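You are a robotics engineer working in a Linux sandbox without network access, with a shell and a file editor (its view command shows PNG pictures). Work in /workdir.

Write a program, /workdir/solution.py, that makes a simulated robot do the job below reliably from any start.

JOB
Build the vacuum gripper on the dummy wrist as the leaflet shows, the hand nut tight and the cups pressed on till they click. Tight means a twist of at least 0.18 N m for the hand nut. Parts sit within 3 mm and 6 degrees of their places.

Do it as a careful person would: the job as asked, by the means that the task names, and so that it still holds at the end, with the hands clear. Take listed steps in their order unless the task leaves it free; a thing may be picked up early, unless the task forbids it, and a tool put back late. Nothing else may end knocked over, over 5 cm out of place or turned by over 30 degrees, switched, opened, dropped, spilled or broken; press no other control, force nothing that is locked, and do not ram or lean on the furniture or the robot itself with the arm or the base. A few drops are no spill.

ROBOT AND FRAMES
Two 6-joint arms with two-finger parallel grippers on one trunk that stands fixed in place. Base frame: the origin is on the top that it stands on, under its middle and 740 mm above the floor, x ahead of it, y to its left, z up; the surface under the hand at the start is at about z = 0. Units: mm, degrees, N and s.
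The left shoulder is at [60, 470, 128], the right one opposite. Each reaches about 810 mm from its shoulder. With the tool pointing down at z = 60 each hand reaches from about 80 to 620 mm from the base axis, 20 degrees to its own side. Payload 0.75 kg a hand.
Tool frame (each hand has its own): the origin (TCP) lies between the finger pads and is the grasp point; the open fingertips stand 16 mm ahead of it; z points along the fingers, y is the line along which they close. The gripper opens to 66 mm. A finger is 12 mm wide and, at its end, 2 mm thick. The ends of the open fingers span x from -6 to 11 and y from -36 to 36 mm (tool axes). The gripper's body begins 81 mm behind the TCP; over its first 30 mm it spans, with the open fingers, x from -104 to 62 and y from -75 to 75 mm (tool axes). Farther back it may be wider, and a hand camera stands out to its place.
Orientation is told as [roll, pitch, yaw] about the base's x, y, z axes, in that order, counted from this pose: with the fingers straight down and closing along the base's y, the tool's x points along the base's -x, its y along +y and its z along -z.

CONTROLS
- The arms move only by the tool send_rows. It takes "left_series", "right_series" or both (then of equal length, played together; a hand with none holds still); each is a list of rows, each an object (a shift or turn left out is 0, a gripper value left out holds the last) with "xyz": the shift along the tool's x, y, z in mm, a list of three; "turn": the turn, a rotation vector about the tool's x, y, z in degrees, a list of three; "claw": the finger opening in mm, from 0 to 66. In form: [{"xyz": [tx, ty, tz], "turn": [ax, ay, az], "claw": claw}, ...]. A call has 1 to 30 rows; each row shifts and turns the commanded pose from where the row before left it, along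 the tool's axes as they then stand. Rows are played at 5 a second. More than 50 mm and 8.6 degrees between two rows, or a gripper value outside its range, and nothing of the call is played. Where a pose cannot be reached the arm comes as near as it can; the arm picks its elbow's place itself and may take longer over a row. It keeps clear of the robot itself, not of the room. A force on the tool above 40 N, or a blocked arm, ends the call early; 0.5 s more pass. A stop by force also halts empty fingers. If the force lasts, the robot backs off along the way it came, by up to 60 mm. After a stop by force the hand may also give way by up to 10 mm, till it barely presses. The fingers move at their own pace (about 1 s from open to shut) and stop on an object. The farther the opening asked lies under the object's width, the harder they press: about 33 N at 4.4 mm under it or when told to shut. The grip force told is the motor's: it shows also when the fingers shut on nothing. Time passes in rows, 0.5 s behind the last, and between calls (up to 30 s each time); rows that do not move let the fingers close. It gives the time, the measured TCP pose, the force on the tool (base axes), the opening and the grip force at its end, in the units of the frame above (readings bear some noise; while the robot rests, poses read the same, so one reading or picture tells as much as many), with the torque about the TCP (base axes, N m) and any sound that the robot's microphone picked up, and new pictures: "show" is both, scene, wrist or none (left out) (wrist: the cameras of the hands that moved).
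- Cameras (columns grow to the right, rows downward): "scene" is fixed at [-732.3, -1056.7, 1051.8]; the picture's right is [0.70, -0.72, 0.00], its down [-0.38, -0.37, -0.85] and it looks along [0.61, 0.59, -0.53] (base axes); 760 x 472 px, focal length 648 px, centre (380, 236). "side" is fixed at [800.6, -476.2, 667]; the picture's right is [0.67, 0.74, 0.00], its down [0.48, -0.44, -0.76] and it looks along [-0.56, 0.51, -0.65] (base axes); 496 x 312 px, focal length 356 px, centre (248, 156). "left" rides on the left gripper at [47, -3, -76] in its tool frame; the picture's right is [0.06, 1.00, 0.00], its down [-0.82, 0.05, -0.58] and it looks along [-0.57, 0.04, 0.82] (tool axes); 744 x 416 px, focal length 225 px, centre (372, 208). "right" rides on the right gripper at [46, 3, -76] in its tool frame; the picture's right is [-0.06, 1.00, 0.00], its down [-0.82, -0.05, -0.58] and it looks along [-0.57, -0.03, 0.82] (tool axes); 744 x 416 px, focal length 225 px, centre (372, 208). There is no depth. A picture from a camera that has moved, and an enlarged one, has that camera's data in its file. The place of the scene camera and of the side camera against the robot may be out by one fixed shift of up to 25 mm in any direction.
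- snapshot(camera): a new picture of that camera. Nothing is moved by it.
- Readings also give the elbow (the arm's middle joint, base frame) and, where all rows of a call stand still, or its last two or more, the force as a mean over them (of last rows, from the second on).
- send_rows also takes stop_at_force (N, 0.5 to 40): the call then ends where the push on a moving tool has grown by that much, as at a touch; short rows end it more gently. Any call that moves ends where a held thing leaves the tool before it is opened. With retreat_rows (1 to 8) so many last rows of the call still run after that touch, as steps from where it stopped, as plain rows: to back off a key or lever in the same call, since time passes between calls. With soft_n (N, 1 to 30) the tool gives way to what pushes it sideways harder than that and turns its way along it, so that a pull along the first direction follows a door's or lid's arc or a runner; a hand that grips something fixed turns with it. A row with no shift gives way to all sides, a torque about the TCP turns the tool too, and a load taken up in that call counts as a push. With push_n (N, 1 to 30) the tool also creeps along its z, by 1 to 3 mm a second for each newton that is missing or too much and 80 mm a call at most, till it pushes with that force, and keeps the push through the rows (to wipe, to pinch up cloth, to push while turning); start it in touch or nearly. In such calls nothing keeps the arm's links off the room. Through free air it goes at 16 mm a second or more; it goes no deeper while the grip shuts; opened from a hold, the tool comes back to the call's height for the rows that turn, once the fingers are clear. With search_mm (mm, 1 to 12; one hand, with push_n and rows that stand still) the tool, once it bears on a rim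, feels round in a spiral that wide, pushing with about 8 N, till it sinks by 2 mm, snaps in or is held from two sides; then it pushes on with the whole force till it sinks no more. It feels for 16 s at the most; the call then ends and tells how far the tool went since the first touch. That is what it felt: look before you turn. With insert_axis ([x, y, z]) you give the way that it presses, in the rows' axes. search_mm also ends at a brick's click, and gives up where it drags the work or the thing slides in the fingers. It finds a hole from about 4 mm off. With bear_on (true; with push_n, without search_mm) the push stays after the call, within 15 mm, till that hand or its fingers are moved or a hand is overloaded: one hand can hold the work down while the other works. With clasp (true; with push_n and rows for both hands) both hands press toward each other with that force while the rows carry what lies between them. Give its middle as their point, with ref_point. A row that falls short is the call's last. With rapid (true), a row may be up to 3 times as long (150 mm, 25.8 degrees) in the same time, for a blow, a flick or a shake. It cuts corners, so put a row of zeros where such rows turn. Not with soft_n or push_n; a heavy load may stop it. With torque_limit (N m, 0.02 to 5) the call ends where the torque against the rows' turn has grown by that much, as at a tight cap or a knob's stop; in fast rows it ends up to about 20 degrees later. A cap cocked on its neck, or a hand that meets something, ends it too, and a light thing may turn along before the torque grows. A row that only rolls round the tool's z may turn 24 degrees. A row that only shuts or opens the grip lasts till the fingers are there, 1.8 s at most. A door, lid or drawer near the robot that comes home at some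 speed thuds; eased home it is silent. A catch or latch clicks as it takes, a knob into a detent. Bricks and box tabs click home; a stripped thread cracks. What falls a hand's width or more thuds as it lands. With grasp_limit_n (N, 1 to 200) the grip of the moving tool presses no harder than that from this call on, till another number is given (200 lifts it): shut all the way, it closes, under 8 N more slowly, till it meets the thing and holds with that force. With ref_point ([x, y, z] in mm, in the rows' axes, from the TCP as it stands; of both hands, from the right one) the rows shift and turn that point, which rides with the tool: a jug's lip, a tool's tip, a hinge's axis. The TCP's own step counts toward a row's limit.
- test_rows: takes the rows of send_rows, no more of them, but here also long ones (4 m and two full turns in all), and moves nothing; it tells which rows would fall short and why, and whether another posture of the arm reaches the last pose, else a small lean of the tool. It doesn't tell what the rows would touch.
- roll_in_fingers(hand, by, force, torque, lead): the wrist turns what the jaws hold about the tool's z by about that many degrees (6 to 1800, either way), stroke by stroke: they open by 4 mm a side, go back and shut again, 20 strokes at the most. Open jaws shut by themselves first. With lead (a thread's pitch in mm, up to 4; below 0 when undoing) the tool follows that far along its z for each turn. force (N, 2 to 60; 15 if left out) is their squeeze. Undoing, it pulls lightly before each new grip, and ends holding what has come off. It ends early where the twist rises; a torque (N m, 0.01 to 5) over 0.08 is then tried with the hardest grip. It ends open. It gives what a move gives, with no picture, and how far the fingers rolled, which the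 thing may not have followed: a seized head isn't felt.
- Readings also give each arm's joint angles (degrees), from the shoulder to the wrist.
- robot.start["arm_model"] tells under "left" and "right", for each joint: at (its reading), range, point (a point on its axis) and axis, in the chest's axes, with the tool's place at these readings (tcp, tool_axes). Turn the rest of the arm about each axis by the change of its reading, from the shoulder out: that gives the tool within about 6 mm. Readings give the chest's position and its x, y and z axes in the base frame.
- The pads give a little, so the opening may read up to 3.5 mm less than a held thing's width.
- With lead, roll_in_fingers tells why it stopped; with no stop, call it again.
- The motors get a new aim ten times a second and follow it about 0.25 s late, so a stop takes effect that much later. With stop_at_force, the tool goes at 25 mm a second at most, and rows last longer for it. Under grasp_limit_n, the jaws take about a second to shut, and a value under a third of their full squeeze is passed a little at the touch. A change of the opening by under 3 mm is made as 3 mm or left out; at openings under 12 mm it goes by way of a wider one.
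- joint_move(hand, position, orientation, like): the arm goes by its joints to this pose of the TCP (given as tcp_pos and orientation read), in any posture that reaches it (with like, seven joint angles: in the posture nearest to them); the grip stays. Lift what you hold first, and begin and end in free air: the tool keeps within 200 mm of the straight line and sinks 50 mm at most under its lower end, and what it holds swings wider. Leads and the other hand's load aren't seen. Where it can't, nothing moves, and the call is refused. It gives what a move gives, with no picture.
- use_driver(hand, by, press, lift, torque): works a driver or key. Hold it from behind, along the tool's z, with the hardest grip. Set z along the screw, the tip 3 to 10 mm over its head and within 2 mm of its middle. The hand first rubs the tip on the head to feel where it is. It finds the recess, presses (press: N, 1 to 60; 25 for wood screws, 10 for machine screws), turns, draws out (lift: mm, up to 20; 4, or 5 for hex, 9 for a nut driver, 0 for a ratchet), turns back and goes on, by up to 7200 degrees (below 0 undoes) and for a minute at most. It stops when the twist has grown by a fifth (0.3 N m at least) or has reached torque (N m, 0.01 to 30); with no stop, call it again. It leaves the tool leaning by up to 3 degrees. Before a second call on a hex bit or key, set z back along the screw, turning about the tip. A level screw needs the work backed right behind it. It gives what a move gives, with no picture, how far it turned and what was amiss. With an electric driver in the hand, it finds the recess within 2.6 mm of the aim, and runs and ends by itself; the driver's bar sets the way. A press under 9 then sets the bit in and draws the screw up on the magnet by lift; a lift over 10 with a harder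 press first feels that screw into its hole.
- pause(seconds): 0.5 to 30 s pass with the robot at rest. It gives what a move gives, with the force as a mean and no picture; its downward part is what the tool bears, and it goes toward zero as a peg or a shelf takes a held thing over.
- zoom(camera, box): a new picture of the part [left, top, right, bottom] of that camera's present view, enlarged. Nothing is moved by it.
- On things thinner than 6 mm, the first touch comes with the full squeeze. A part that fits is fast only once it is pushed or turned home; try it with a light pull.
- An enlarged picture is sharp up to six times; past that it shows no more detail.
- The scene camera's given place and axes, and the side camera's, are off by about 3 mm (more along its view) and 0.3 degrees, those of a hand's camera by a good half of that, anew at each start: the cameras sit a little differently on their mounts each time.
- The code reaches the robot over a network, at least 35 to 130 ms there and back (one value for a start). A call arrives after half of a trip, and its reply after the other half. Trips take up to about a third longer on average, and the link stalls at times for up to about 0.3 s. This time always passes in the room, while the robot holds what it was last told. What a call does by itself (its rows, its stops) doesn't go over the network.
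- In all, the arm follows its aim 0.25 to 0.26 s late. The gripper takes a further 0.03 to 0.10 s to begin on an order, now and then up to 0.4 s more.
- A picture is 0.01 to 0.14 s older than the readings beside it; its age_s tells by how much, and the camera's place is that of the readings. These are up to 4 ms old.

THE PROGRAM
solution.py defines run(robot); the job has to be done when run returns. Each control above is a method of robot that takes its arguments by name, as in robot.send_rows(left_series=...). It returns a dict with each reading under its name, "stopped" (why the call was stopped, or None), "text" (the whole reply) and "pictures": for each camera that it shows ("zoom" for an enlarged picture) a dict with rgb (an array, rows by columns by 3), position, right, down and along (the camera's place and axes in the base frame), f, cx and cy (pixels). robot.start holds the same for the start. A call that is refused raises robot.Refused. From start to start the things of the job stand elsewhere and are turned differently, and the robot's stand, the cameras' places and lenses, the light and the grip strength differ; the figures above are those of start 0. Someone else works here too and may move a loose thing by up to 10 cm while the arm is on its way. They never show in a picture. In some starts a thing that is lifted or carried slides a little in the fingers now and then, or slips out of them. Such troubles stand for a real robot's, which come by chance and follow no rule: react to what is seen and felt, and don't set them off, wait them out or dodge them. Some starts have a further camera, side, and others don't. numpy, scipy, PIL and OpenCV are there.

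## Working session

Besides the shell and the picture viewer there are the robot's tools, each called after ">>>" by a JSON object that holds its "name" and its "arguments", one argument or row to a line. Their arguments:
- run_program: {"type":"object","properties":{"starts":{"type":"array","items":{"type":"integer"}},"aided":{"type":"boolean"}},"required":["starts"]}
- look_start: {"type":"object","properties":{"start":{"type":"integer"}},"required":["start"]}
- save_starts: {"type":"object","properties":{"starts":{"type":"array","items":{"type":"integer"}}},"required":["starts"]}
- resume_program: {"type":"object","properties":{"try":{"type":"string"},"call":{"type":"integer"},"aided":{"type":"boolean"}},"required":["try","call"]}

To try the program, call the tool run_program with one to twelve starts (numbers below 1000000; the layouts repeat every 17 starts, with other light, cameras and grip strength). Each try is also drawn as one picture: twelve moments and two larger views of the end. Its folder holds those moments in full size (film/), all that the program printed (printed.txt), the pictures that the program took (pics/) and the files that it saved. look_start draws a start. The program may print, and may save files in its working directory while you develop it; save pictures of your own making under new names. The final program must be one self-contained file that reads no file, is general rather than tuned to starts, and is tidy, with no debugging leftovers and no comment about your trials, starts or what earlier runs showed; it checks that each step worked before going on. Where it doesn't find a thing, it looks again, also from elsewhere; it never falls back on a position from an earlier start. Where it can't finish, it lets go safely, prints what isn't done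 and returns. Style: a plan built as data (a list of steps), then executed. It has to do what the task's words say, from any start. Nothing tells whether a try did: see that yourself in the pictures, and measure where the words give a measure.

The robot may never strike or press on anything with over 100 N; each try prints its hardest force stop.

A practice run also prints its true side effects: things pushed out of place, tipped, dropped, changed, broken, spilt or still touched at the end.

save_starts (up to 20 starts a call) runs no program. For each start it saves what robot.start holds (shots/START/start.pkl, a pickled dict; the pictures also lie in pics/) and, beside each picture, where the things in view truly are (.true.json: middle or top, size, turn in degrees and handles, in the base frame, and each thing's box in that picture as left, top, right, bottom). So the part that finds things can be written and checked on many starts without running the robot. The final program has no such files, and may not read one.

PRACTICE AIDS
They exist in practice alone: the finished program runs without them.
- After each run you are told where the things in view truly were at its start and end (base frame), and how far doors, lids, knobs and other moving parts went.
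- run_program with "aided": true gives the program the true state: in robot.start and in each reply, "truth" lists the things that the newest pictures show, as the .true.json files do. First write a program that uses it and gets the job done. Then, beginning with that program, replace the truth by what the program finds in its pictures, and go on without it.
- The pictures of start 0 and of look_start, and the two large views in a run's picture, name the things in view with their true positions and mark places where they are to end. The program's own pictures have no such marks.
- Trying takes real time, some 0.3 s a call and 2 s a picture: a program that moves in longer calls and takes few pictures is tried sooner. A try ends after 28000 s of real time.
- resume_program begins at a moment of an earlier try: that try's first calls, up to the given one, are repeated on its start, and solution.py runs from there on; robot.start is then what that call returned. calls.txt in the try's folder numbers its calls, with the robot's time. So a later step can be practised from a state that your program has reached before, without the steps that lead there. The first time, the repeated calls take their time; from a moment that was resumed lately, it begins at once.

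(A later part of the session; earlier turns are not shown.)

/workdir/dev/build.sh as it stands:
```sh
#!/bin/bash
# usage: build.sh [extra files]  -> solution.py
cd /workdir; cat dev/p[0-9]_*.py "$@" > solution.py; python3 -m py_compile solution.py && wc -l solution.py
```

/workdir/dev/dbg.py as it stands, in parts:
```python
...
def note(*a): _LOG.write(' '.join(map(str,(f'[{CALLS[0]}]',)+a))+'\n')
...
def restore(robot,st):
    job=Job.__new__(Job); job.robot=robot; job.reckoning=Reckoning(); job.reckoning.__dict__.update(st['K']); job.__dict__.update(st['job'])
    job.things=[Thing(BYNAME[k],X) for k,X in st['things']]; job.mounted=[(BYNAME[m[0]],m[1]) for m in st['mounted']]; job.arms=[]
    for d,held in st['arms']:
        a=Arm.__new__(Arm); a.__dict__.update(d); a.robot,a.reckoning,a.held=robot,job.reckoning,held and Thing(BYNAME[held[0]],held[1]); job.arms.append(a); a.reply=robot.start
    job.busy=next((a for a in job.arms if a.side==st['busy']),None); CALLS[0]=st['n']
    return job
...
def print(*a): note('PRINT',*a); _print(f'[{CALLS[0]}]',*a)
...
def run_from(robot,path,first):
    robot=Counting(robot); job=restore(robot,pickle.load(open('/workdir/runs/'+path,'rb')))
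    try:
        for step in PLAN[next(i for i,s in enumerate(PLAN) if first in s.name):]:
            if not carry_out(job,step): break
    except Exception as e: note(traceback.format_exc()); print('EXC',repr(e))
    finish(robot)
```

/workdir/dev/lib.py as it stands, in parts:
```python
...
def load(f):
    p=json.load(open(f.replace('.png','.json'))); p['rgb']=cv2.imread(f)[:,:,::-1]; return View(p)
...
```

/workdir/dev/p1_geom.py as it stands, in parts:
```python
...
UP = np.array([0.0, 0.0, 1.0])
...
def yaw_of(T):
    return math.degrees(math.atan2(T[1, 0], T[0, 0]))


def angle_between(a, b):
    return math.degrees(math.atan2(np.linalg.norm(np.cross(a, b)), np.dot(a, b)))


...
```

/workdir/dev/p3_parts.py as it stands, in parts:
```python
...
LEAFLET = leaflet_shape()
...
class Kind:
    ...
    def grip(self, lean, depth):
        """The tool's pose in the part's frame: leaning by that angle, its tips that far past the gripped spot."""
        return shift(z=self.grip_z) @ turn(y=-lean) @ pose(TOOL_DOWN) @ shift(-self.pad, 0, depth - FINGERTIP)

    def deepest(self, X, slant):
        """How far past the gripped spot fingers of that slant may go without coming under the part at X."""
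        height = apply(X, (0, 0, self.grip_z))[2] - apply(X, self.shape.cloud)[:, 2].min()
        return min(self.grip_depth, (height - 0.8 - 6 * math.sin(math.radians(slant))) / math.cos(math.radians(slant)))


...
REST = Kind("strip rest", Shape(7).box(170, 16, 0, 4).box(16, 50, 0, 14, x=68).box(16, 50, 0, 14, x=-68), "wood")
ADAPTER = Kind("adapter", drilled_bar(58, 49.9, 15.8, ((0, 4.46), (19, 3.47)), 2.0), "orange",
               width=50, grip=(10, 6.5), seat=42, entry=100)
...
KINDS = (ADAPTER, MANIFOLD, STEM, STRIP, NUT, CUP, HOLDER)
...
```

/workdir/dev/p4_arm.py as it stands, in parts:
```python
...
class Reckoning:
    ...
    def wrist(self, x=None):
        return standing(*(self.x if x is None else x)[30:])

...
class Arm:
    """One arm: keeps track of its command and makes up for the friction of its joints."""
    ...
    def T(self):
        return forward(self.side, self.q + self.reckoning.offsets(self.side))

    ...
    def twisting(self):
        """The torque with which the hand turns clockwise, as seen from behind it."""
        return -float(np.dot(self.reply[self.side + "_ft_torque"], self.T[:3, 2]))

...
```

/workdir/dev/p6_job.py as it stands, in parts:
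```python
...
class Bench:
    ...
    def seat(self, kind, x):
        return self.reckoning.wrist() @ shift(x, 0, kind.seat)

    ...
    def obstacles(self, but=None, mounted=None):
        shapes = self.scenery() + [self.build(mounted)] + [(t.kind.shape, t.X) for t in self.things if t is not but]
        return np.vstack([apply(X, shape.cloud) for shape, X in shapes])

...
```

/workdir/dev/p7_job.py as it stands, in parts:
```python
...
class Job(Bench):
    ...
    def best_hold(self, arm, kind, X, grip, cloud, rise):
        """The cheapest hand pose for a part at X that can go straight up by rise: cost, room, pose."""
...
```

View /workdir/runs/027_start209/film.png

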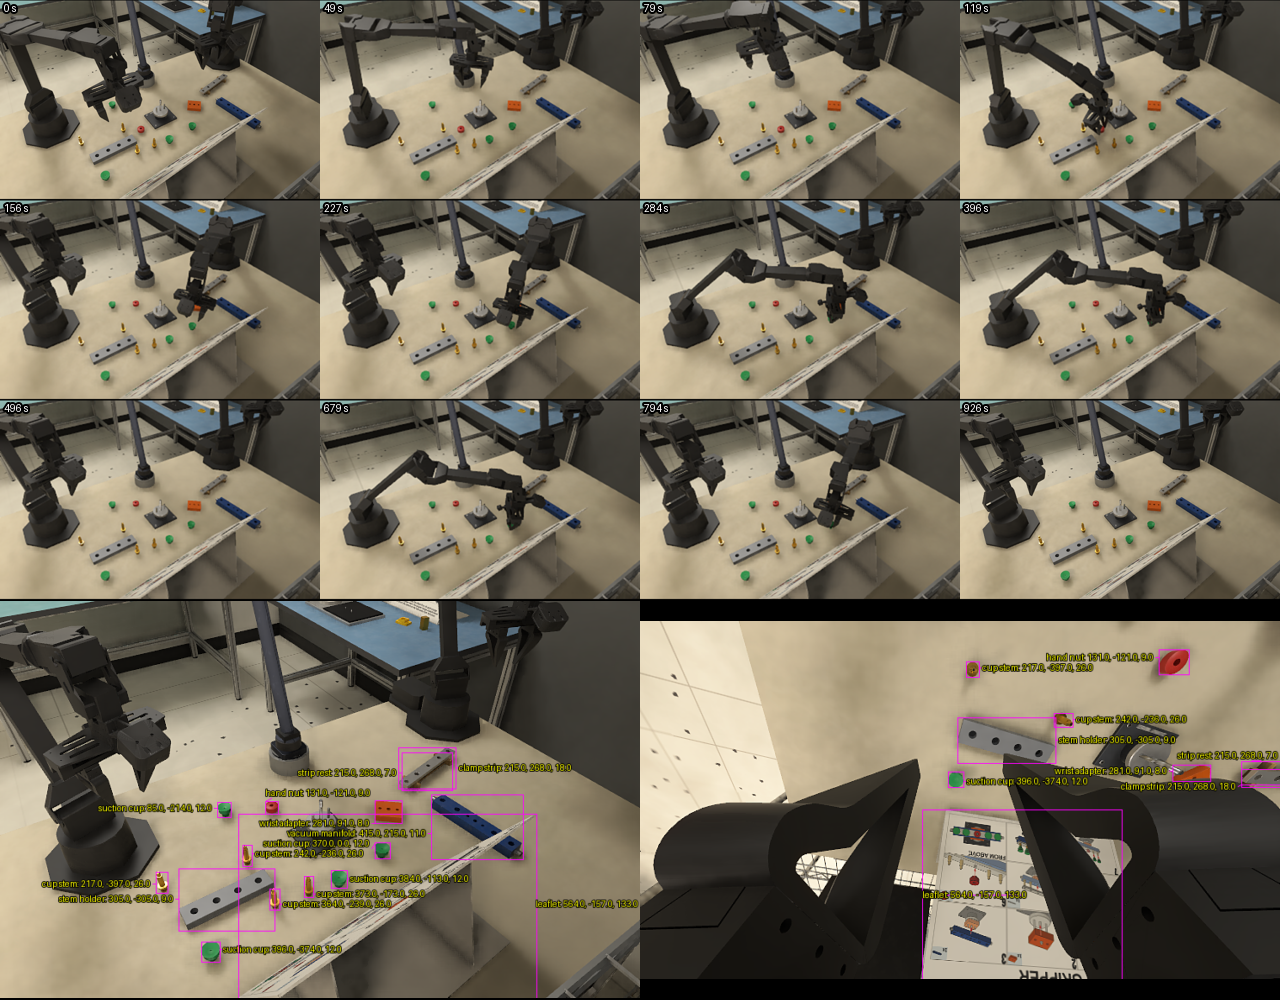

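```bash
cd /workdir && W=120 dev/lg 027_start207 '^.331' 75 | grep -v '^\[3[4-5][0-9]\] roll.*tw 0.0[0-5]' | cut -c1-110 | head -52
cat > dev/st.py <<'E'
from dev.lib import *
exec(open('/workdir/dev/dbg.py').read().split('def restore')[1].split('def where')[0].join(['def restore','']))
BYNAME={k.name:k for k in KINDS+(REST,)}; CALLS=[0]
class R: start=None
def state(p):
    st=pickle.load(open(glob.glob('/workdir/runs/'+p)[0],'rb')); return restore(R,st)
def xyz(X): return '(%.1f %.1f %.1f | %.1f tilt %.1f)'%(*X[:3,3],yaw_of(X),angle_between(X[:3,2],UP))
E
cat > /tmp/a.py <<'E'
from dev.st import *
j=state('027_start209/state_adapter.pkl')
for t in j.things: print(t.kind.name,xyz(t.X))
print(xyz(j.reckoning.wrist()),xyz(j.leaflet))
t=[t for t in j.things if t.kind is ADAPTER][0]; cloud=j.obstacles(t)
for a in j.arms:
  for lean in (0,10,-10,20,-20,28,-28,36,-36):
    g=ADAPTER.grip(lean,ADAPTER.deepest(t.X,abs(lean)))
    print(a.side,lean,j.best_hold(a,ADAPTER,t.X,g,cloud,20)[:2],j.best_hold(a,ADAPTER,j.seat(ADAPTER,0),g,cloud,74)[:2])
E
dev/py /tmp/a.py
```

```text
[331] roll q6 -73 False tw 0.15 (305.6 -71.1 90.7 | 133.8 tilt 1.5) gap 26.6
[333] roll q6 -155 False tw -0.01 (306.4 -70.2 90.9 | -144.4 tilt 1.5) gap 38.6
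[335] roll q6 -152 False tw 0.01 (305.9 -70.3 90.8 | -146.7 tilt 1.4) gap 26.1
[336] roll q6 -150 False tw 0.06 (305.9 -70.3 90.8 | -149.5 tilt 1.4) gap 26.1
[337] roll q6 -147 False tw 0.04 (306.0 -70.3 90.8 | -152.3 tilt 1.5) gap 26.1
[338] roll q6 -143 False tw 0.05 (306.0 -70.3 90.8 | -155.6 tilt 1.5) gap 26.1
[339] roll q6 -140 False tw 0.05 (306.0 -70.4 90.8 | -158.5 tilt 1.5) gap 26.1
[343] roll q6 -128 False tw 0.07 (306.1 -70.6 90.8 | -170.6 tilt 1.4) gap 26.1
[345] roll q6 -123 False tw 0.06 (306.1 -70.6 90.8 | -176.4 tilt 1.4) gap 26.1
[349] roll q6 -111 False tw 0.07 (306.1 -70.8 90.7 | 171.5 tilt 1.4) gap 26.1
[353] roll q6 -98 False tw -0.01 (306.1 -70.8 90.7 | 159.4 tilt 1.5) gap 26.1
[356] roll q6 -90 False tw 0.08 (306.0 -71.0 90.7 | 150.6 tilt 1.5) gap 26.1
[357] roll q6 -87 False tw 0.06 (306.0 -71.0 90.7 | 147.7 tilt 1.4) gap 26.1
[360] roll q6 -155 False tw -0.01 (305.3 -69.6 90.8 | -144.3 tilt 1.5) gap 38.1
[362] {'torque_limit': 0.12} t 563.1 the torque grew by the amount asked [cmd=meas]
[363] roll q6 -82 True tw -0.01 (305.6 -71.0 90.8 | 142.8 tilt 1.4) gap 26.7
[364] roll q6 -79 False tw 0.07 (305.6 -71.0 90.7 | 140.2 tilt 1.5) gap 26.7
[365] roll q6 -77 False tw 0.06 (305.6 -71.1 90.8 | 137.6 tilt 1.5) gap 26.7
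[366] roll q6 -74 False tw 0.07 (305.6 -71.1 90.8 | 134.8 tilt 1.4) gap 26.7
[367] roll q6 -71 False tw 0.06 (306.1 -71.1 90.8 | 131.7 tilt 1.4) gap 26.7
[368] roll q6 -68 False tw 0.11 (306.1 -71.1 90.7 | 128.8 tilt 1.4) gap 26.7
[369] roll q6 -65 False tw 0.09 (306.0 -71.2 90.7 | 125.7 tilt 1.3) gap 26.7
[370] roll q6 -62 False tw 0.08 (306.0 -71.2 90.7 | 122.7 tilt 1.3) gap 26.7
[371] roll q6 -59 False tw 0.09 (305.9 -71.3 90.7 | 119.5 tilt 1.3) gap 26.7
[372] roll q6 -55 False tw 0.08 (306.0 -71.3 90.7 | 116.4 tilt 1.3) gap 26.7
[373] roll q6 -53 False tw 0.07 (305.9 -71.3 90.7 | 113.5 tilt 1.3) gap 26.7
[374] roll q6 -49 False tw 0.09 (305.9 -71.3 90.7 | 110.2 tilt 1.3) gap 26.7
[375] roll q6 -46 False tw 0.08 (305.9 -71.3 90.7 | 107.4 tilt 1.3) gap 26.7
[376] roll q6 -43 False tw 0.05 (305.8 -71.3 90.7 | 104.3 tilt 1.3) gap 26.7
[377] roll q6 -40 False tw 0.06 (305.7 -71.4 90.7 | 101.4 tilt 1.3) gap 26.7
[378] roll q6 -37 False tw 0.07 (305.8 -71.4 90.7 | 98.2 tilt 1.3) gap 26.7
[379] roll q6 -35 False tw 0.07 (305.7 -71.4 90.7 | 95.5 tilt 1.2) gap 26.7
[380] roll q6 -32 False tw 0.08 (305.7 -71.4 90.7 | 92.5 tilt 1.3) gap 26.7
[381] roll q6 -28 False tw 0.08 (305.6 -71.4 90.7 | 89.4 tilt 1.2) gap 26.7
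[382] roll q6 -25 False tw 0.07 (305.6 -71.4 90.7 | 86.1 tilt 1.2) gap 26.7
[383] roll q6 -22 False tw 0.05 (305.5 -71.4 90.7 | 83.2 tilt 1.2) gap 26.7
[384] roll q6 -20 False tw 0.08 (305.6 -71.4 90.7 | 80.5 tilt 1.2) gap 26.7
[385] roll q6 -16 False tw 0.01 (305.5 -71.4 90.6 | 77.2 tilt 1.2) gap 26.7
[386] roll q6 -13 False tw 0.07 (305.5 -71.4 90.7 | 74.2 tilt 1.1) gap 26.7
[387] roll q6 -10 False tw 0.04 (305.4 -71.4 90.7 | 71.4 tilt 1.1) gap 26.7
[389] roll q6 -149 False tw -0.83 (274.7 -68.1 89.8 | -147.5 tilt 1.9) gap 39.2
[391] {} t 588.7 stops so far: 1, the hardest at 48 N / the force on the tool passed its limit at 48 N (the re
[392] {'torque_limit': 0.12} t 590.6 stops so far: 1, the hardest at 48 N / the torque grew by the amount aske
[393] roll q6 -68 True tw 0.01 (266.3 -69.9 89.7 | 131.2 tilt 5.8) gap 28.5
[394] {} t 592.2 stops so far: 1, the hardest at 48 N
[394] roll q6 -65 False tw 0.06 (265.8 -68.8 89.7 | 128.9 tilt 5.6) gap 28.5
[395] {} t 592.9 stops so far: 1, the hardest at 48 N
[395] roll q6 -62 False tw 0.05 (265.6 -67.2 89.7 | 125.9 tilt 5.4) gap 28.3
[396] {} t 593.7 stops so far: 1, the hardest at 48 N
[396] roll q6 -60 False tw 0.05 (265.0 -67.1 89.8 | 123.1 tilt 5.4) gap 28.5
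[397] {} t 594.4 stops so far: 1, the hardest at 48 N
[397] roll q6 -57 False tw 0.04 (264.2 -66.8 89.9 | 120.4 tilt 5.5) gap 28.5
stem (248.7 -234.6 0.7 | -0.0 tilt 0.2)
stem (371.7 -238.4 -1.8 | -0.1 tilt 0.2)
stem (380.9 -172.2 -0.6 | 0.0 tilt 0.2)
clamp strip (222.7 270.0 15.1 | 102.0 tilt 0.5)
strip rest (222.6 270.0 1.1 | 102.0 tilt 0.5)
cup (91.2 -212.3 -0.8 | -0.0 tilt 0.2)
cup (391.5 -112.1 -0.3 | 0.0 tilt 0.3)
cup (402.6 -374.0 -0.8 | -0.6 tilt 0.2)
stem holder (311.5 -305.3 0.3 | 89.3 tilt 2.7)
adapter (288.7 91.6 0.1 | 50.0 tilt 0.8)
stem (223.0 -397.6 -0.8 | 0.0 tilt 0.2)
manifold (423.8 215.7 -1.0 | 6.1 tilt 0.6)
cup (386.0 0.6 -0.7 | 0.1 tilt 0.2)
clamp strip (-30.1 591.0 -1.1 | 43.1 tilt 1.0)
hand nut (300.0 96.7 14.0 | -63.9 tilt 90.2)
hand nut (139.4 -119.9 0.1 | 0.0 tilt 0.0)
(262.9 -69.8 0.0 | 89.8 tilt 0.0) (477.8 -167.4 0.0 | 5.6 tilt 0.0)
left 0 (np.float64(0.5651156941950881), 12.656243108257001) (inf, -inf)
left 10 (np.float64(0.9860228234850644), 12.656243108256973) (np.float64(7.46509734561309), 3.038548856793909)
left -10 (np.float64(0.7650868077101192), 12.656243108256945) (np.float64(8.204872350628674), 3.0878083714822147)
left 20 (np.float64(1.3924301328102233), 12.684717346720447) (np.float64(8.54834738300634), 2.384296037262075)
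left -20 (np.float64(0.9783988712627057), 12.684717346720447) (np.float64(9.298911900492236), 2.3842960372620716)
left 28 (np.float64(1.5985961511609925), 12.684717346720447) (np.float64(9.892582355831436), 1.6258177025525171)
left -28 (np.float64(1.1324710764346975), 12.684717346720475) (np.float64(10.567871780444499), 1.6258177025525242)
left 36 (np.float64(1.7793909537211487), 12.684717346720447) (inf, -inf)
left -36 (np.float64(2.5129419532324553), 9.270051305266975) (np.float64(10.693954402626918), 1.7400677060996692)
right 0 (inf, -inf) (np.float64(6.774399559099046), 3.5)
right 10 (np.float64(0.6459747175901789), 12.656243108256945) (np.float64(8.207339539927144), 2.5696270920068116)
right -10 (np.float64(1.1616847635657799), 12.656243108256945) (np.float64(7.412530145046568), 3.0878083714822147)
right 20 (np.float64(0.47760481628764967), 12.684717346720447) (np.float64(9.275028466288171), 2.384296037262075)
right -20 (np.float64(1.2793346898861142), 12.684717346720447) (np.float64(8.458549712588846), 2.3842960372620716)
right 28 (np.float64(0.7016139846181744), 12.684717346720447) (np.float64(9.604019287225718), 2.1252301608647333)
right -28 (np.float64(1.436710532265914), 12.684717346720475) (np.float64(8.840867645842131), 3.010913689137375)
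right 36 (np.float64(1.1035969781206196), 12.684717346720447) (np.float64(9.813133705374474), 2.471160318255528)
right -36 (np.float64(2.956091383035405), 9.270051305266975) (np.float64(10.041066207122551), 2.471160318255528)
```

```bash
cd /workdir && ls runs/027_start207 runs/027_start207/film | head -40; sed -n '386,392p' runs/027_start207/calls.txt | cut -c1-400; grep -n 'fit hand nut\|fit clamp' runs/027_start209/log.txt | head -12 | cut -c1-110
```

```text
runs/027_start207:
calls.txt
film
film.png
log.txt
pics
printed.txt
solution.py
state_adapter.pkl
state_clamp_strip.pkl
state_clear_the_hands.pkl
state_clear_the_site.pkl
state_find_the_dummy_wrist.pkl
state_find_the_leaflet.pkl
state_find_the_parts.pkl
state_hand_nut.pkl
state_let_go.pkl
state_manifold.pkl
state_stem+47.pkl
state_stem+87.pkl
state_stem-47.pkl
state_stem-87.pkl
views.pkl

runs/027_start207/film:
00_0s.png
01_46s.png
02_88s.png
03_130s.png
04_209s.png
05_291s.png
06_362s.png
07_504s.png
08_697s.png
09_859s.png
10_1003s.png
11_1162s.png
386 581.2 s send_rows
387 582.0 s send_rows
388 583.0 s send_rows
389 584.9 s send_rows
390 587.9 s send_rows
391 588.7 s send_rows
392 590.6 s send_rows
46:[39]    fit clamp strip score 0.49 n 305 (33.0 -430.5 9.3 | 46.1 tilt 4.5) moved [-3.8 45.4 -4.7  4.5  0.1 
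47:[39]    fit clamp strip score 0.51 n 307 (24.0 -441.0 -5.0 | 46.7 tilt 4.6) moved [-6.6 47.1 -5.   4.6 -0.1
48:[40]    fit clamp strip score 0.95 n 279 (222.7 270.0 15.1 | 102.0 tilt 0.5) moved [ 2.6  3.   1.1  0.4 -0.
49:[40]    fit clamp strip score 0.95 n 279 (222.7 272.8 12.9 | 102.1 tilt 0.6) moved [-12.    5.4  12.9   0.2
50:[41]    fit clamp strip score 0.53 n 189 (301.3 -319.3 23.1 | 88.9 tilt 5.9) moved [-42.7   7.2   9.1   2.5
51:[41]    fit clamp strip score 0.53 n 194 (303.8 -320.0 10.3 | 89.0 tilt 5.7) moved [-40.6   8.4  10.3   2.9
52:[42]    fit hand nut score 0.85 n 149 (284.6 -175.9 2.8 | -0.0 tilt 0.9) moved [-1.2 -0.9  2.8  0.  -0.9 -0
53:[42]    fit hand nut score 0.39 n 187 (284.5 -171.6 13.7 | -116.5 tilt 89.9) moved [ 0.3  3.6  8.7 91.4 -0.
54:[42]    fit hand nut score 0.74 n 179 (284.2 -175.9 26.5 | -180.0 tilt 178.9) moved [ 1.5 -0.9 -8.5  0.  -1
70:[53]    fit clamp strip score 0.27 n 346 (154.3 -447.4 -5.4 | 89.5 tilt 4.2) moved [ 23.6 -18.  -19.4  -2.1
71:[53]    fit clamp strip score 0.26 n 346 (153.8 -459.6 -17.7 | 88.5 tilt 3.8) moved [ 22.1 -20.8 -17.7  -1.
77:[64]    fit clamp strip score 0.65 n 333 (33.4 431.8 7.3 | 130.1 tilt 4.1) moved [-10.6  45.1  -6.7   4.   
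```

```bash
cd /workdir && cat > dev/t_nut.py <<'E'

_roll2=_roll
def roll(s,*a,**k):
    r=_roll2(s,*a,**k); rep=s.reply
    tr=s.robot.snapshot(camera=s.side).get('truth') or []
    nut=[t for t in (tr if isinstance(tr,list) else tr.get('things',[])) if 'nut' in str(t.get('name',t))]
    note('   roll q6 %.0f'%s.q[5],'STOP' if r else '','tw %.2f'%s.twisting(),xyz(s.T@s.in_hand),'gap',s.gap,'grip',rep[s.side+'_finger_force'],'F',s.force,'lag',(s.q-s.aim).round(1),[{k:v for k,v in t.items() if k in('middle','turn','turned','turn_deg')} for t in nut] or str(tr)[:300]); return r
Arm.roll=roll
def run(robot): run_from(robot,'027_start207/state_hand_nut.pkl','hand nut')
PLAN=[p for p in PLAN if 'cup' not in p.name]
_co=carry_out
def carry_out(job,step,*a): return _co(job,step,1)
E
dev/build.sh dev/dbg.py dev/t_nut.py; head -c 700 shots/0/pics/*right*.true.json
```

```text
1704 solution.py
{"time_s": 0.0, "things": [{"name": "wrist adapter", "centre": [412.0, 288.0, 8.0], "size": [58.0, 50.0, 16.0], "yaw": 140.0, "tilt": 0, "foot_top_z": [0.0, 16.0], "box": [587, 154, 648, 189]}, {"name": "vacuum manifold", "centre": [181.0, 36.0, 11.0], "size": [224.0, 36.0, 22.0], "yaw": -58.0, "tilt": 0, "foot_top_z": [0.0, 22.0], "box": [407, 0, 516, 63]}, {"name": "cup stem", "centre": [300.0, 116.0, 26.0], "size": [18.0, 18.0, 51.0], "yaw": 91.0, "tilt": 0, "foot_top_z": [0.0, 51.0], "box": [528, 97, 557, 114]}, {"name": "cup stem", "centre": [419.0, -260.0, 26.0], "size": [18.0, 18.0, 51.0], "yaw": 11.0, "tilt": 0, "foot_top_z": [0.0, 51.0]}, {"name": "cup stem", "centre": [460.0, 18.0,
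```

>>> {"name": "resume_program", "arguments": {
  "try": "027_start207",
  "call": 243,
  "aided": true
}}

```text
start 207: the program ran to its end; ended at 558 s after 128 calls; force stops 0; side effects: none; picture: runs/028_start207/film.png
truly, at the start (base frame, mm): wrist adapter middle [387.0, 24.0, 8.0], turned 160.0 degrees; vacuum manifold middle [141.0, 168.0, 11.0], turned 80.0 degrees; cup stem middle [297.0, -460.0, 26.0], turned -101.0 degrees; cup stem middle [191.0, -202.0, 26.0], turned 11.0 degrees; cup stem middle [420.0, -171.0, 26.0], turned 93.0 degrees; cup stem middle [349.0, -169.0, 26.0], turned -92.0 degrees; clamp strip middle [302.0, 194.0, 18.0], turned -88.0 degrees; hand nut middle [251.0, 36.0, 9.0], turned 105.0 degrees; suction cup middle [229.0, -123.0, 12.0], turned -41.0 degrees; suction cup middle [218.0, -365.0, 12.0], turned 155.0 degrees; suction cup middle [456.0, -321.0, 12.0], turned -141.0 degrees; suction cup middle [333.0, -538.0, 12.0], turned -116.0 degrees; stem holder middle [355.0, -305.0, 9.0], turned -90.0 degrees; strip rest middle [302.0, 194.0, 7.0], turned -88.0 degrees; leaflet middle [597.0, 15.0, 133.0], turned -95.0 degrees
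truly, at the end (base frame, mm): wrist adapter middle [305.0, -70.0, 50.0], turned 89.0 degrees; vacuum manifold middle [305.0, -70.0, 69.0], turned 90.0 degrees; cup stem middle [305.0, 17.0, 93.0], turned -42.0 degrees; cup stem middle [305.0, -23.0, 93.0], turned 14.0 degrees; cup stem middle [305.0, -117.0, 93.0], turned 105.0 degrees; cup stem middle [305.0, -157.0, 93.0], turned -17.0 degrees; clamp strip middle [305.0, -71.0, 88.0], turned -90.0 degrees; hand nut middle [305.0, -70.0, 101.0], turned -3.0 degrees; suction cup middle [229.0, -123.0, 12.0], turned -41.0 degrees; suction cup middle [218.0, -365.0, 12.0], turned 155.0 degrees; suction cup middle [456.0, -321.0, 12.0], turned -141.0 degrees; suction cup middle [333.0, -538.0, 12.0], turned -116.0 degrees; stem holder middle [355.0, -305.0, 9.0], turned -90.0 degrees; strip rest middle [301.0, 194.0, 7.0], turned -88.0 degrees
```

```bash
cd /workdir && W=150 dev/lg 028 'push_n' 200 | grep -v "^\[[0-9]*\] {'torque_limit': 0.12} t [0-9.]* $" | cut -c1-140 | head -60;  grep 'roll q6' runs/028*/log.txt | head -2
```

```text
[281] {'push_n': 4} t 461.2 
[282] pressed [ 1.7 -0.2 -4. ] at (305.3 -71.8 98.1 | 88.8 tilt 0.2) F [-0.1 1.3 11.3] gap 26.9 rest [-0.1 -0. 0.1] [-0.5 -0.8 -2.5]
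[285] roll q6 154 tw 0.03 (305.1 -70.3 97.1 | -94.7 tilt 1.1) gap 26.9 grip 27.7 F [-1.9 -2.2 11.2] lag [ 0. -0.1 0.1 -0. 0.2 -0.8] [{}]
[290] roll q6 -155 tw 0.02 (305.6 -69.7 97.7 | -146.1 tilt 0.8) gap 37.9 grip 0.0 F [-0.3 -1.7 -0.7] lag [-0. 0.8 0.5 -0.1 -0.1 0.5] [{}]
[294] roll q6 154 tw 0.06 (305.0 -70.0 94.1 | -94.9 tilt 1.5) gap 26.1 grip 28.4 F [2. 3.8 0.4] lag [-0. 1.5 0.5 -0.1 -0.1 -0.7] [{}]
[297] roll q6 -154 tw -0.02 (305.1 -70.8 94.8 | -146.4 tilt 0.9) gap 38.1 grip 0.0 F [ 0.1 1. -0.8] lag [-0.1 1.5 0.4 -0.1 0.1 0.8] [{}]
[301] roll q6 154 tw 0.04 (305.3 -70.4 93.2 | -94.5 tilt 1.9) gap 26.2 grip 27.5 F [ 2.2 5. -0.8] lag [-0.1 1.5 0.4 -0.2 -0.3 -1. ] [{}]
[304] roll q6 -155 tw -0.00 (304.4 -71.6 93.4 | -145.8 tilt 1.1) gap 38.2 grip 0.2 F [-0.1 1.5 -1.5] lag [-0.1 1.4 0.4 -0.1 0. 0.2] [{}]
[307] roll q6 154 tw 0.06 (305.3 -71.9 93.4 | -94.8 tilt 1.6) gap 26.7 grip 27.7 F [0.9 0.4 0.8] lag [-0.2 1.4 0.4 -0.2 -0. -0.8] [{}]
[310] roll q6 -155 tw -0.00 (304.3 -71.1 93.8 | -145.8 tilt 1.1) gap 37.8 grip 0.1 F [ 1.3 0.2 -1.3] lag [-0.1 1.4 0.4 -0. -0.1 0.2] [{}]
[313] roll q6 154 tw 0.07 (305.2 -71.7 93.8 | -94.7 tilt 1.8) gap 26.6 grip 28.3 F [ 0. 0.7 -0.4] lag [-0.1 1.4 0.5 -0.3 -0.1 -0.8] [{}]
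[316] roll q6 -155 tw -0.01 (304.6 -70.8 94.5 | -145.5 tilt 1.2) gap 37.6 grip 0.0 F [ 1.5 0.9 -1.4] lag [-0.1 1.4 0.3 -0. -0. -0.1] [{}]
[320] roll q6 154 tw 0.03 (305.2 -70.7 93.7 | -95.0 tilt 2.2) gap 26.2 grip 28.1 F [ 3.2 8.1 -1. ] lag [ 0. 1.4 0.2 -0.1 -0.2 -0.6] [{}]
[323] roll q6 -155 tw 0.02 (304.4 -71.5 94.0 | -145.7 tilt 1.4) gap 38.2 grip 0.2 F [ 0.2 0.5 -0.7] lag [0. 1.4 0.1 0.1 0.2 0. ] [{}]
[325] {'torque_limit': 0.12} t 532.4 the torque grew by the amount asked [cmd=meas]
[327] roll q6 -97 STOP tw -0.04 (304.1 -70.3 94.0 | 156.4 tilt 1.5) gap 26.9 grip 27.4 F [-0.1 -0.5 0.1] lag [-0. 0.8 0.3 -0.1 0.2 -0.1] [{}
[329] roll q6 -95 tw 0.12 (304.2 -70.4 94.0 | 154.3 tilt 1.5) gap 26.9 grip 28.5 F [1.2 0.3 0.1] lag [-0. 0.8 0.3 -0.1 0.3 -1.1] [{}]
[331] roll q6 -92 tw 0.11 (304.2 -70.2 94.0 | 151.5 tilt 1.6) gap 26.9 grip 28.0 F [1.6 1.6 0.4] lag [-0. 0.8 0.3 -0.1 0.2 -1.2] [{}]
[333] roll q6 -89 tw 0.15 (304.2 -70.2 94.0 | 148.5 tilt 1.5) gap 26.9 grip 28.0 F [1.2 2.2 0.2] lag [-0. 0.8 0.2 -0.1 0.2 -1.2] [{}]
[335] roll q6 -86 tw 0.14 (304.2 -70.2 94.0 | 145.6 tilt 1.5) gap 26.9 grip 28.0 F [ 1.2 1.8 -0.1] lag [ 0. 0.8 0.2 -0.2 0.3 -1.3] [{}]
[337] roll q6 -83 tw 0.16 (304.3 -70.1 93.9 | 142.7 tilt 1.6) gap 26.9 grip 28.2 F [1.5 2.4 3. ] lag [-0. 0.8 0.3 -0.1 0.1 -1.4] [{}]
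[339] roll q6 -80 tw 0.18 (304.3 -70.1 93.9 | 139.7 tilt 1.6) gap 26.9 grip 28.0 F [1.6 1.4 0. ] lag [ 0. 0.8 0.3 -0.1 0.2 -1.4] [{}]
[341] roll q6 -77 tw 0.19 (304.4 -70.0 93.9 | 136.9 tilt 1.6) gap 26.9 grip 28.0 F [1.6 1.9 2.2] lag [-0. 0.8 0.2 -0.1 0.2 -1.7] [{}]
[343] roll q6 -74 tw 0.16 (304.4 -70.0 93.9 | 133.8 tilt 1.7) gap 26.9 grip 27.8 F [ 1.4 1.2 -0.2] lag [-0. 0.8 0.3 -0.1 0. -1.5] [{}]
[345] roll q6 -71 tw 0.21 (304.5 -69.9 93.9 | 131.0 tilt 1.8) gap 26.9 grip 28.1 F [0.2 1.3 0.6] lag [-0. 0.8 0.3 -0.1 0.1 -1.7] [{}]
[347] roll q6 -69 tw 0.19 (304.5 -69.9 93.9 | 128.1 tilt 1.8) gap 26.9 grip 28.1 F [1.6 1.6 0.3] lag [-0. 0.8 0.3 -0.2 0. -1.8] [{}]
[349] roll q6 -66 tw 0.26 (304.6 -69.7 93.9 | 125.2 tilt 1.8) gap 26.9 grip 28.0 F [0.9 1.7 1.4] lag [ 0. 0.8 0.2 -0.2 0.1 -1.9] [{}]
[351] roll q6 -62 tw 0.23 (304.4 -69.3 93.9 | 121.8 tilt 1.9) gap 26.7 grip 28.2 F [3.4 4.1 1.4] lag [-0. 0.8 0.3 -0. -0.1 -1.5] [{}]
[353] roll q6 -59 tw 0.22 (304.5 -69.3 93.9 | 118.7 tilt 1.9) gap 26.6 grip 27.7 F [2.5 2.5 1.7] lag [ 0. 0.9 0.2 -0.2 -0. -1.3] [{}]
[355] roll q6 -56 tw 0.24 (304.7 -69.4 93.9 | 116.2 tilt 2.1) gap 26.4 grip 28.6 F [2.3 3.6 1.1] lag [ 0.1 0.8 0.3 -0.3 -0.2 -1.8] [{}]
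[357] roll q6 -54 tw 0.25 (304.7 -69.3 93.8 | 113.4 tilt 2.0) gap 26.4 grip 28.1 F [1.9 3.3 3.9] lag [ 0.1 0.8 0.3 -0.2 -0.1 -2. ] [{}]
[359] roll q6 -51 tw 0.28 (304.7 -69.1 93.8 | 110.6 tilt 2.1) gap 26.4 grip 28.1 F [1. 0.2 0.7] lag [-0. 0.8 0.3 -0.1 -0.2 -2.3] [{}]
[361] roll q6 -47 tw 0.28 (304.8 -69.2 93.8 | 107.1 tilt 2.1) gap 26.2 grip 28.5 F [1.5 2.8 1.4] lag [ 0. 0.8 0.3 -0.2 -0.1 -1.7] [{}]
[363] roll q6 -45 tw 0.31 (304.9 -69.2 93.9 | 104.8 tilt 2.2) gap 26.2 grip 28.1 F [1. 0.7 0.2] lag [-0. 0.8 0.3 -0.1 -0.2 -2.5] [{}]
[365] roll q6 -42 tw 0.32 (305.0 -69.2 93.9 | 101.6 tilt 2.2) gap 26.2 grip 27.7 F [1. 1.2 0.1] lag [-0. 0.8 0.3 -0.2 -0.2 -2.2] [{}]
[369] fit hand nut score 0.90 n 148 (304.2 -71.4 92.3 | 89.6 tilt 0.6) moved [ 0.9 0. 0.3 0.1 -0.6 0. ]
[369] STATE clear_the_hands
[285]    roll q6 154  tw 0.03 (305.1 -70.3 97.1 | -94.7 tilt 1.1) gap 26.9 grip 27.7 F [-1.9 -2.2 11.2] lag [ 0.  -0.1  0.1 -0.   0.2 -0.8] [{}]
[290]    roll q6 -155  tw 0.02 (305.6 -69.7 97.7 | -146.1 tilt 0.8) gap 37.9 grip 0.0 F [-0.3 -1.7 -0.7] lag [-0.   0.8  0.5 -0.1 -0.1  0.5] [{}]
```

```bash
cd /workdir && grep -h 'fit' runs/027_start209/log.txt | sed -n '1,90p' | awk '$0 ~ /score 0\.[6-9]/' | sed 's/ moved.*//; s/  */ /g' | grep -v build | cut -c1-90 | head -50; cat > /tmp/a.py <<'E'
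from dev.st import *
for r in sorted(glob.glob('runs/02[67]_*')):
    j=state(r[5:]+'/state_clear_the_site.pkl')
    print(r[5:],dict(collections.Counter(t.kind.name for t in j.things)),'leaflet' if j.leaflet is not None else 'NO LEAFLET')
E
dev/py /tmp/a.py
```

```text
[6] fit dummy wrist score 0.73 n 241 (132.0 515.7 -11.9 | 80.3 tilt 4.3)
[6] fit dummy wrist score 0.94 n 420 (249.9 -54.3 -10.7 | 89.1 tilt 2.5)
[7] fit dummy wrist score 0.89 n 421 (249.4 -52.4 -8.4 | 89.0 tilt 2.4)
[20] fit dummy wrist score 0.64 n 166 (131.8 -484.6 16.1 | 87.8 tilt 1.7)
[20] fit dummy wrist score 0.94 n 445 (264.7 -84.9 -4.5 | 89.7 tilt 2.4)
[21] fit dummy wrist score 0.92 n 446 (264.7 -85.0 -4.5 | 89.7 tilt 2.6)
[33] fit leaflet score 0.77 n 324 (477.8 -167.4 -0.2 | 5.6 tilt 1.7)
[36] fit stem score 0.79 n 207 (248.7 -234.6 0.7 | -0.0 tilt 0.2)
[37] fit stem score 0.84 n 206 (371.7 -238.4 -1.8 | -0.1 tilt 0.2)
[38] fit stem score 0.76 n 210 (380.9 -172.2 -0.6 | 0.0 tilt 0.2)
[40] fit clamp strip score 0.95 n 279 (222.7 270.0 15.1 | 102.0 tilt 0.5)
[40] fit clamp strip score 0.95 n 279 (222.7 272.8 12.9 | 102.1 tilt 0.6)
[42] fit hand nut score 0.85 n 149 (284.6 -175.9 2.8 | -0.0 tilt 0.9)
[42] fit hand nut score 0.74 n 179 (284.2 -175.9 26.5 | -180.0 tilt 178.9)
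[43] fit cup score 0.86 n 107 (91.2 -212.3 -0.8 | -0.0 tilt 0.2)
[44] fit cup score 0.84 n 121 (391.5 -112.1 -0.3 | 0.0 tilt 0.3)
[45] fit cup score 0.77 n 55 (402.6 -374.0 -0.8 | -0.6 tilt 0.2)
[46] fit stem holder score 0.66 n 198 (-15.4 -602.1 7.4 | 137.5 tilt 0.4)
[48] fit stem holder score 0.79 n 238 (311.5 -305.3 0.3 | 89.3 tilt 2.7)
[51] fit adapter score 0.91 n 222 (288.7 91.6 0.1 | 50.0 tilt 0.8)
[52] fit stem score 0.86 n 221 (223.0 -397.6 -0.8 | 0.0 tilt 0.2)
[57] fit manifold score 0.93 n 301 (423.8 215.7 -1.0 | 6.1 tilt 0.6)
[58] fit cup score 0.83 n 134 (386.0 0.6 -0.7 | 0.1 tilt 0.2)
[64] fit clamp strip score 0.65 n 333 (33.4 431.8 7.3 | 130.1 tilt 4.1)
[64] fit clamp strip score 0.72 n 338 (27.0 440.1 -9.0 | 130.7 tilt 4.0)
[65] fit clamp strip score 0.80 n 197 (-24.1 575.9 11.8 | 43.5 tilt 1.3)
[65] fit clamp strip score 0.81 n 202 (-30.1 591.0 -1.1 | 43.1 tilt 1.0)
[66] fit stem holder score 0.79 n 313 (35.4 476.5 17.7 | 129.1 tilt 3.6)
[69] fit clamp strip score 0.63 n 346 (160.4 483.5 16.2 | 87.9 tilt 2.5)
[69] fit clamp strip score 0.67 n 346 (159.1 497.0 2.5 | 87.7 tilt 3.2)
[70] fit stem holder score 0.70 n 337 (153.8 499.3 6.4 | 88.1 tilt 2.3)
[73] fit hand nut score 0.68 n 187 (300.0 96.7 14.0 | -63.9 tilt 90.2)
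[80] fit hand nut score 0.90 n 147 (284.4 -177.0 1.2 | 0.1 tilt 0.4)
[87] fit hand nut score 0.87 n 99 (138.7 -120.5 30.6 | -134.9 tilt 1.2)
[94] fit hand nut score 0.90 n 147 (138.8 -120.1 0.2 | -0.1 tilt 0.7)
[99] fit cup score 0.87 n 101 (386.2 1.0 0.9 | 0.5 tilt 0.1)
[106] fit cup score 0.71 n 67 (381.9 -3.9 33.8 | -60.5 tilt 12.2)
[106] fit cup score 0.82 n 70 (379.8 -1.7 33.8 | -62.8 tilt 1.9)
[106] fit cup score 0.69 n 63 (380.7 -1.7 33.3 | -61.4 tilt 1.9)
[113] fit cup score 0.86 n 102 (378.9 -0.7 0.3 | -0.1 tilt 0.3)
[117] fit cup score 0.86 n 102 (380.8 -1.4 -0.9 | -0.8 tilt 0.6)
[124] fit cup score 0.75 n 78 (379.4 -1.8 30.5 | 59.9 tilt 0.9)
[124] fit cup score 0.82 n 68 (379.9 -1.1 29.4 | 59.6 tilt 0.3)
[124] fit cup score 0.77 n 62 (380.5 -0.7 28.5 | 59.7 tilt 0.4)
[131] fit cup score 0.87 n 102 (380.9 0.9 0.1 | -0.5 tilt 0.4)
[136] fit cup score 0.87 n 102 (379.6 1.9 0.2 | -0.5 tilt 0.2)
[143] fit cup score 0.69 n 65 (382.1 -1.8 33.5 | -61.1 tilt 11.6)
[143] fit cup score 0.82 n 68 (380.8 0.7 33.3 | -61.7 tilt 1.1)
[143] fit cup score 0.73 n 62 (381.1 0.4 32.7 | -61.3 tilt 1.1)
[150] fit cup score 0.86 n 101 (379.7 -1.3 -0.1 | -0.5 tilt 0.2)
026_start0 {'manifold': 1, 'stem': 4, 'cup': 4, 'stem holder': 1, 'clamp strip': 1, 'strip rest': 1, 'adapter': 1, 'hand nut': 1} leaflet
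026_start15 {'adapter': 1, 'stem': 4, 'clamp strip': 1, 'strip rest': 1, 'cup': 4, 'stem holder': 1, 'manifold': 1, 'hand nut': 1} leaflet
026_start2 {'adapter': 1, 'stem': 4, 'clamp strip': 1, 'strip rest': 1, 'hand nut': 1, 'cup': 4, 'stem holder': 1, 'manifold': 1} leaflet
027_start200 {'adapter': 1, 'stem': 4, 'clamp strip': 1, 'strip rest': 1, 'cup': 4, 'stem holder': 1, 'manifold': 1, 'hand nut': 1} leaflet
027_start201 {'adapter': 1, 'stem': 4, 'clamp strip': 2, 'strip rest': 1, 'hand nut': 1, 'cup': 4, 'manifold': 1, 'stem holder': 1} leaflet
027_start203 {'adapter': 1, 'stem': 4, 'hand nut': 1, 'cup': 4, 'stem holder': 1, 'manifold': 1, 'clamp strip': 1, 'strip rest': 1} leaflet
027_start204 {'manifold': 1, 'stem': 4, 'clamp strip': 2, 'cup': 4, 'stem holder': 1, 'strip rest': 1, 'adapter': 1, 'hand nut': 1} leaflet
027_start205 {'adapter': 1, 'stem': 4, 'hand nut': 1, 'cup': 4, 'stem holder': 1, 'clamp strip': 1, 'strip rest': 1, 'manifold': 1} leaflet
027_start207 {'manifold': 1, 'stem': 4, 'clamp strip': 2, 'cup': 4, 'stem holder': 1, 'strip rest': 1, 'hand nut': 1, 'adapter': 1} leaflet
027_start208 {'adapter': 1, 'stem': 4, 'clamp strip': 1, 'strip rest': 1, 'cup': 4, 'stem holder': 1, 'manifold': 1, 'hand nut': 1} leaflet
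027_start209 {'stem': 4, 'clamp strip': 2, 'strip rest': 1, 'hand nut': 2, 'cup': 4, 'stem holder': 1, 'adapter': 1, 'manifold': 1} leaflet
```

```bash
cd /workdir && W=170 dev/lg 027_start201 'STATE adapter' 34; echo ...; W=190 dev/lg 027_start201 'STATE clamp_strip' 24
```

```text
[95] STATE adapter
[95] TAKE adapter right slant 4 0 cost 7.1 room 15.3 (283.3 -208.7 -1.1 | 38.9 tilt 3.7) q [ 52. 10. 120. -5. 48. 16.] [ 69. 12. 107. 0. 60. -21.]
[99] fit adapter score 0.92 n 185 (282.0 -207.3 0.2 | 39.1 tilt 0.7) moved [-0. 1.8 1.4 2.7 1.5 0.2]
[102] settled in 0 off [-0.13 1.19 -0.3 0.14 0. -0.11] F [1. 0.6 2. ] gap 64.0
[104] gap 49.6
[105] {} t 145.8 the held thing left the tool [cmd=meas]
[106] PRINT fit the adapter: the move was stopped: the held thing left the tool; the commanded pose is now the measured one
[112] fit adapter score 0.94 n 222 (281.5 -229.1 -0.2 | 56.6 tilt 0.2) moved [-1.1 -0.5 -0.2 0.1 -0.1 56.6]
[112] TAKE adapter right slant 0 0 cost 6.8 room 25.9 (281.5 -229.1 -0.2 | 56.6 tilt 0.2) q [ 47. 8. 123. 0. 49. -9.] [ 69. 12. 107. 0. 60. -21.]
[115] fit adapter score 0.91 n 185 (281.0 -228.1 -0.1 | 56.8 tilt 0.1) moved [ 0.5 0.9 0.1 -0. 0.1 0.2]
[118] settled in 0 off [-0.6 -0.06 -0.65 -0.11 0.02 0.02] F [0.5 1.1 0.8] gap 64.4
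[120] gap 49.6
[122] fit adapter score 0.92 n 172 (135.5 -117.3 115.9 | 90.2 tilt 0.2) moved [-0.8 1. 0.2 -0.2 0.3 -0. ]
[123] fit build score 0.94 n 440 (198.7 -117.8 -0.2 | 90.0 tilt 0.2) moved [-0.8 1. -0.2 0.1 0.2 0. ]
[126] settled in 0 off [ 0.08 -0.15 60.32 0.11 -0.04 -0.05] F [0.6 1.1 1.9] gap 49.6
[127] {'push_n': 4} t 179.8 
[128] pressed [ 0.6 -0.5 -35.1] at (200.3 -117.8 67.3 | 90.2 tilt 0.1) F [-1. -1.7 5.3] gap 49.6 rest [-0. -0.1 0. ] [-0.3 -0.6 -2.2]
[129] {'push_n': 9, 'search_mm': 3} t 184.6 went: [-0.1, 0.2, -24.5] / it sank and bears again, or is held from two sides [cmd=meas]
[130] pressed [ -0.4 -0.2 -24.8] at (199.8 -118.1 42.5 | 90.0 tilt 1.4) F [-1.4 -1.6 4.3] gap 49.6 rest [-0. 0. 0.1] [-0.1 0. -1.5]
[133] fit adapter score 0.89 n 150 (200.2 -116.8 42.4 | 90.1 tilt 0.3) moved [ 0.3 -0.6 0.4 -0. 0.3 0.1]
[133] STATE manifold
[133] TAKE manifold left slant 20 20 cost 8.5 room 46.5 (281.3 130.1 -0.2 | 110.9 tilt 0.2) q [-54. 12. 121. -11. 29. 23.] [-75. 41. 59. -6. 61. 17.]
[137] fit manifold score 0.90 n 206 (280.9 128.7 0.5 | 110.9 tilt 0.4) moved [-1.1 0.9 0.7 0.2 0.1 0. ]
[140] settled in 0 off [ 1.13 0.14 -0.59 0.04 0.12 0.31] F [-0.3 3. 8.5] gap 50.0
[142] gap 35.9
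[144] fit manifold score 0.86 n 201 (141.1 -114.6 108.0 | 89.8 tilt 1.0) moved [-0. -1.6 -2.5 0.4 -0.1 0.3]
[145] fit build score 0.90 n 152 (199.6 -117.1 -0.7 | 89.9 tilt 0.0) moved [-0. 0. -0.7 0. 0. -0.1]
[151] settled in 3 off [-3.62 -0.66 41.97 0.07 0.82 -0.23] F [-2.5 8.4 -2.8] gap 35.9
[152] {'push_n': 4} t 225.2 
[153] pressed [ 0.8 -3.3 0.1] at (196.9 -121.0 100.0 | 89.5 tilt 1.1) F [ 0.6 -2.6 4.2] gap 35.9 rest [-0. -0.7 0.2] [ 3.7 -7.4 2.7]
[154] {'push_n': 9, 'search_mm': 3} t 243.2 went: [3.3, -4.5, -0.5]
[155] pressed [ 3.3 -5.3 -0.5] at (200.2 -127.0 99.7 | 90.8 tilt 3.4) F [ 0.7 0.1 10. ] gap 35.9 rest [ 0.2 -0.9 0.1] [ 3.6 -8.6 3.3]
[158] fit manifold score 0.88 n 204 (137.9 -114.4 110.3 | 89.6 tilt 4.2) moved [ 0.3 0. 0.2 0.2 -3.5 0.1]
[159] fit build score 0.91 n 148 (199.6 -117.3 0.1 | 89.9 tilt 0.0) moved [-0.2 0.1 0.1 -0. 0. -0. ]
...
[258] STATE clamp_strip
[258] TAKE clamp strip right slant 2 0 cost 5.5 room 12.0 (55.1 -462.9 17.8 | 130.8 tilt 1.6) q [ 98. -81. 171. 1. 91. -33.] [ 69. 9. 104. 0. 67. -21.]
[261] fit clamp strip score 0.62 n 196 (61.8 -470.3 15.9 | 134.1 tilt 2.4) moved [-10. -0.3 -1.9 -0.3 2.2 3.2]
[268] settled in 2 off [ 14.49 -37.03 173.73 -15.78 -4.58 -0.19] F [ 0.5 -0.9 0.7] gap 39.5
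[269] PRINT fit the clamp strip: the clamp strip was not gripped
[281] fit clamp strip score 0.62 n 303 (-41.3 -456.9 25.4 | 10.4 tilt 8.9) moved [-25.7 44.2 11.4 7.2 5.3 -4.6]
[281] fit clamp strip score 0.66 n 244 (-5.7 -537.8 10.9 | 25.5 tilt 7.3) moved [ -5.3 -42.2 10.9 -6.9 2.4 11. ]
[281] TAKE clamp strip left slant 28 28 cost 7.7 room 22.6 (132.9 210.2 12.1 | 80.2 tilt 0.3) q [-81. 16. 115. 9. 76. 14.] [ -74. 33. 71. -10. 50. -158.]
[285] fit clamp strip score 0.94 n 219 (131.6 208.8 14.3 | 80.4 tilt 0.1) moved [-1.6 1. 2.2 0.1 0.1 0.2]
[288] settled in 0 off [ 0.49 -0.68 0.83 -0.11 -0.08 0.07] F [-0.1 -0.3 2. ] gap 39.9
[290] gap 25.6
[293] fit clamp strip score 0.89 n 183 (143.2 -112.5 134.0 | -91.0 tilt 1.0) moved [-1.3 -1.2 0.6 -0.3 0.2 0. ]
[294] fit build score 0.93 n 304 (199.4 -119.0 0.9 | 91.1 tilt 0.4) moved [-1.5 -0.6 0.9 -0.2 0.4 1.7]
[297] settled in 0 off [-0.31 0.39 38.19 0.09 0.03 -0.16] F [ 0. -1.2 1.8] gap 25.6
[298] {'push_n': 4} t 549.5 
[299] pressed [ 0.7 -2.3 -12.7] at (197.5 -119.1 109.9 | -89.1 tilt 0.5) F [0.2 0.3 4.9] gap 25.6 rest [ 0.1 -0.3 0.3] [ 0.9 -2.1 -0.9]
[300] {'push_n': 9, 'search_mm': 3} t 568.1 went: [0.0, 1.2, -1.0]
[301] pressed [ 0.7 -2. -0.6] at (198.3 -121.4 109.6 | -90.4 tilt 3.0) F [ 1.9 -5.1 10.3] gap 25.6 rest [-0.4 0.5 0.3] [-1.8 3.5 -2.2]
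[302] {'push_n': 7} t 575.4 
[303] pressed [ 1.5 -4.5 0.9] at (199.4 -125.4 110.7 | -90.5 tilt 4.9) F [-1.2 4.3 5.9] gap 25.6 rest [0.1 0. 0.2] [1. 0.1 0.2]
[306] fit clamp strip score 0.91 n 186 (147.3 -115.6 136.8 | -89.8 tilt 5.4) moved [-0.8 0.1 0.4 -0.1 5.3 0.1]
[307] fit build score 0.92 n 271 (197.8 -117.5 0.5 | 90.0 tilt 0.2) moved [-0.2 0. 0.5 -0.2 -0. 0. ]
[310] settled in 0 off [ 0.74 -0.77 40.31 -0.16 -0.19 -0.05] F [-0.2 0.1 1. ] gap 25.6
[311] {'push_n': 4} t 591.1 
```

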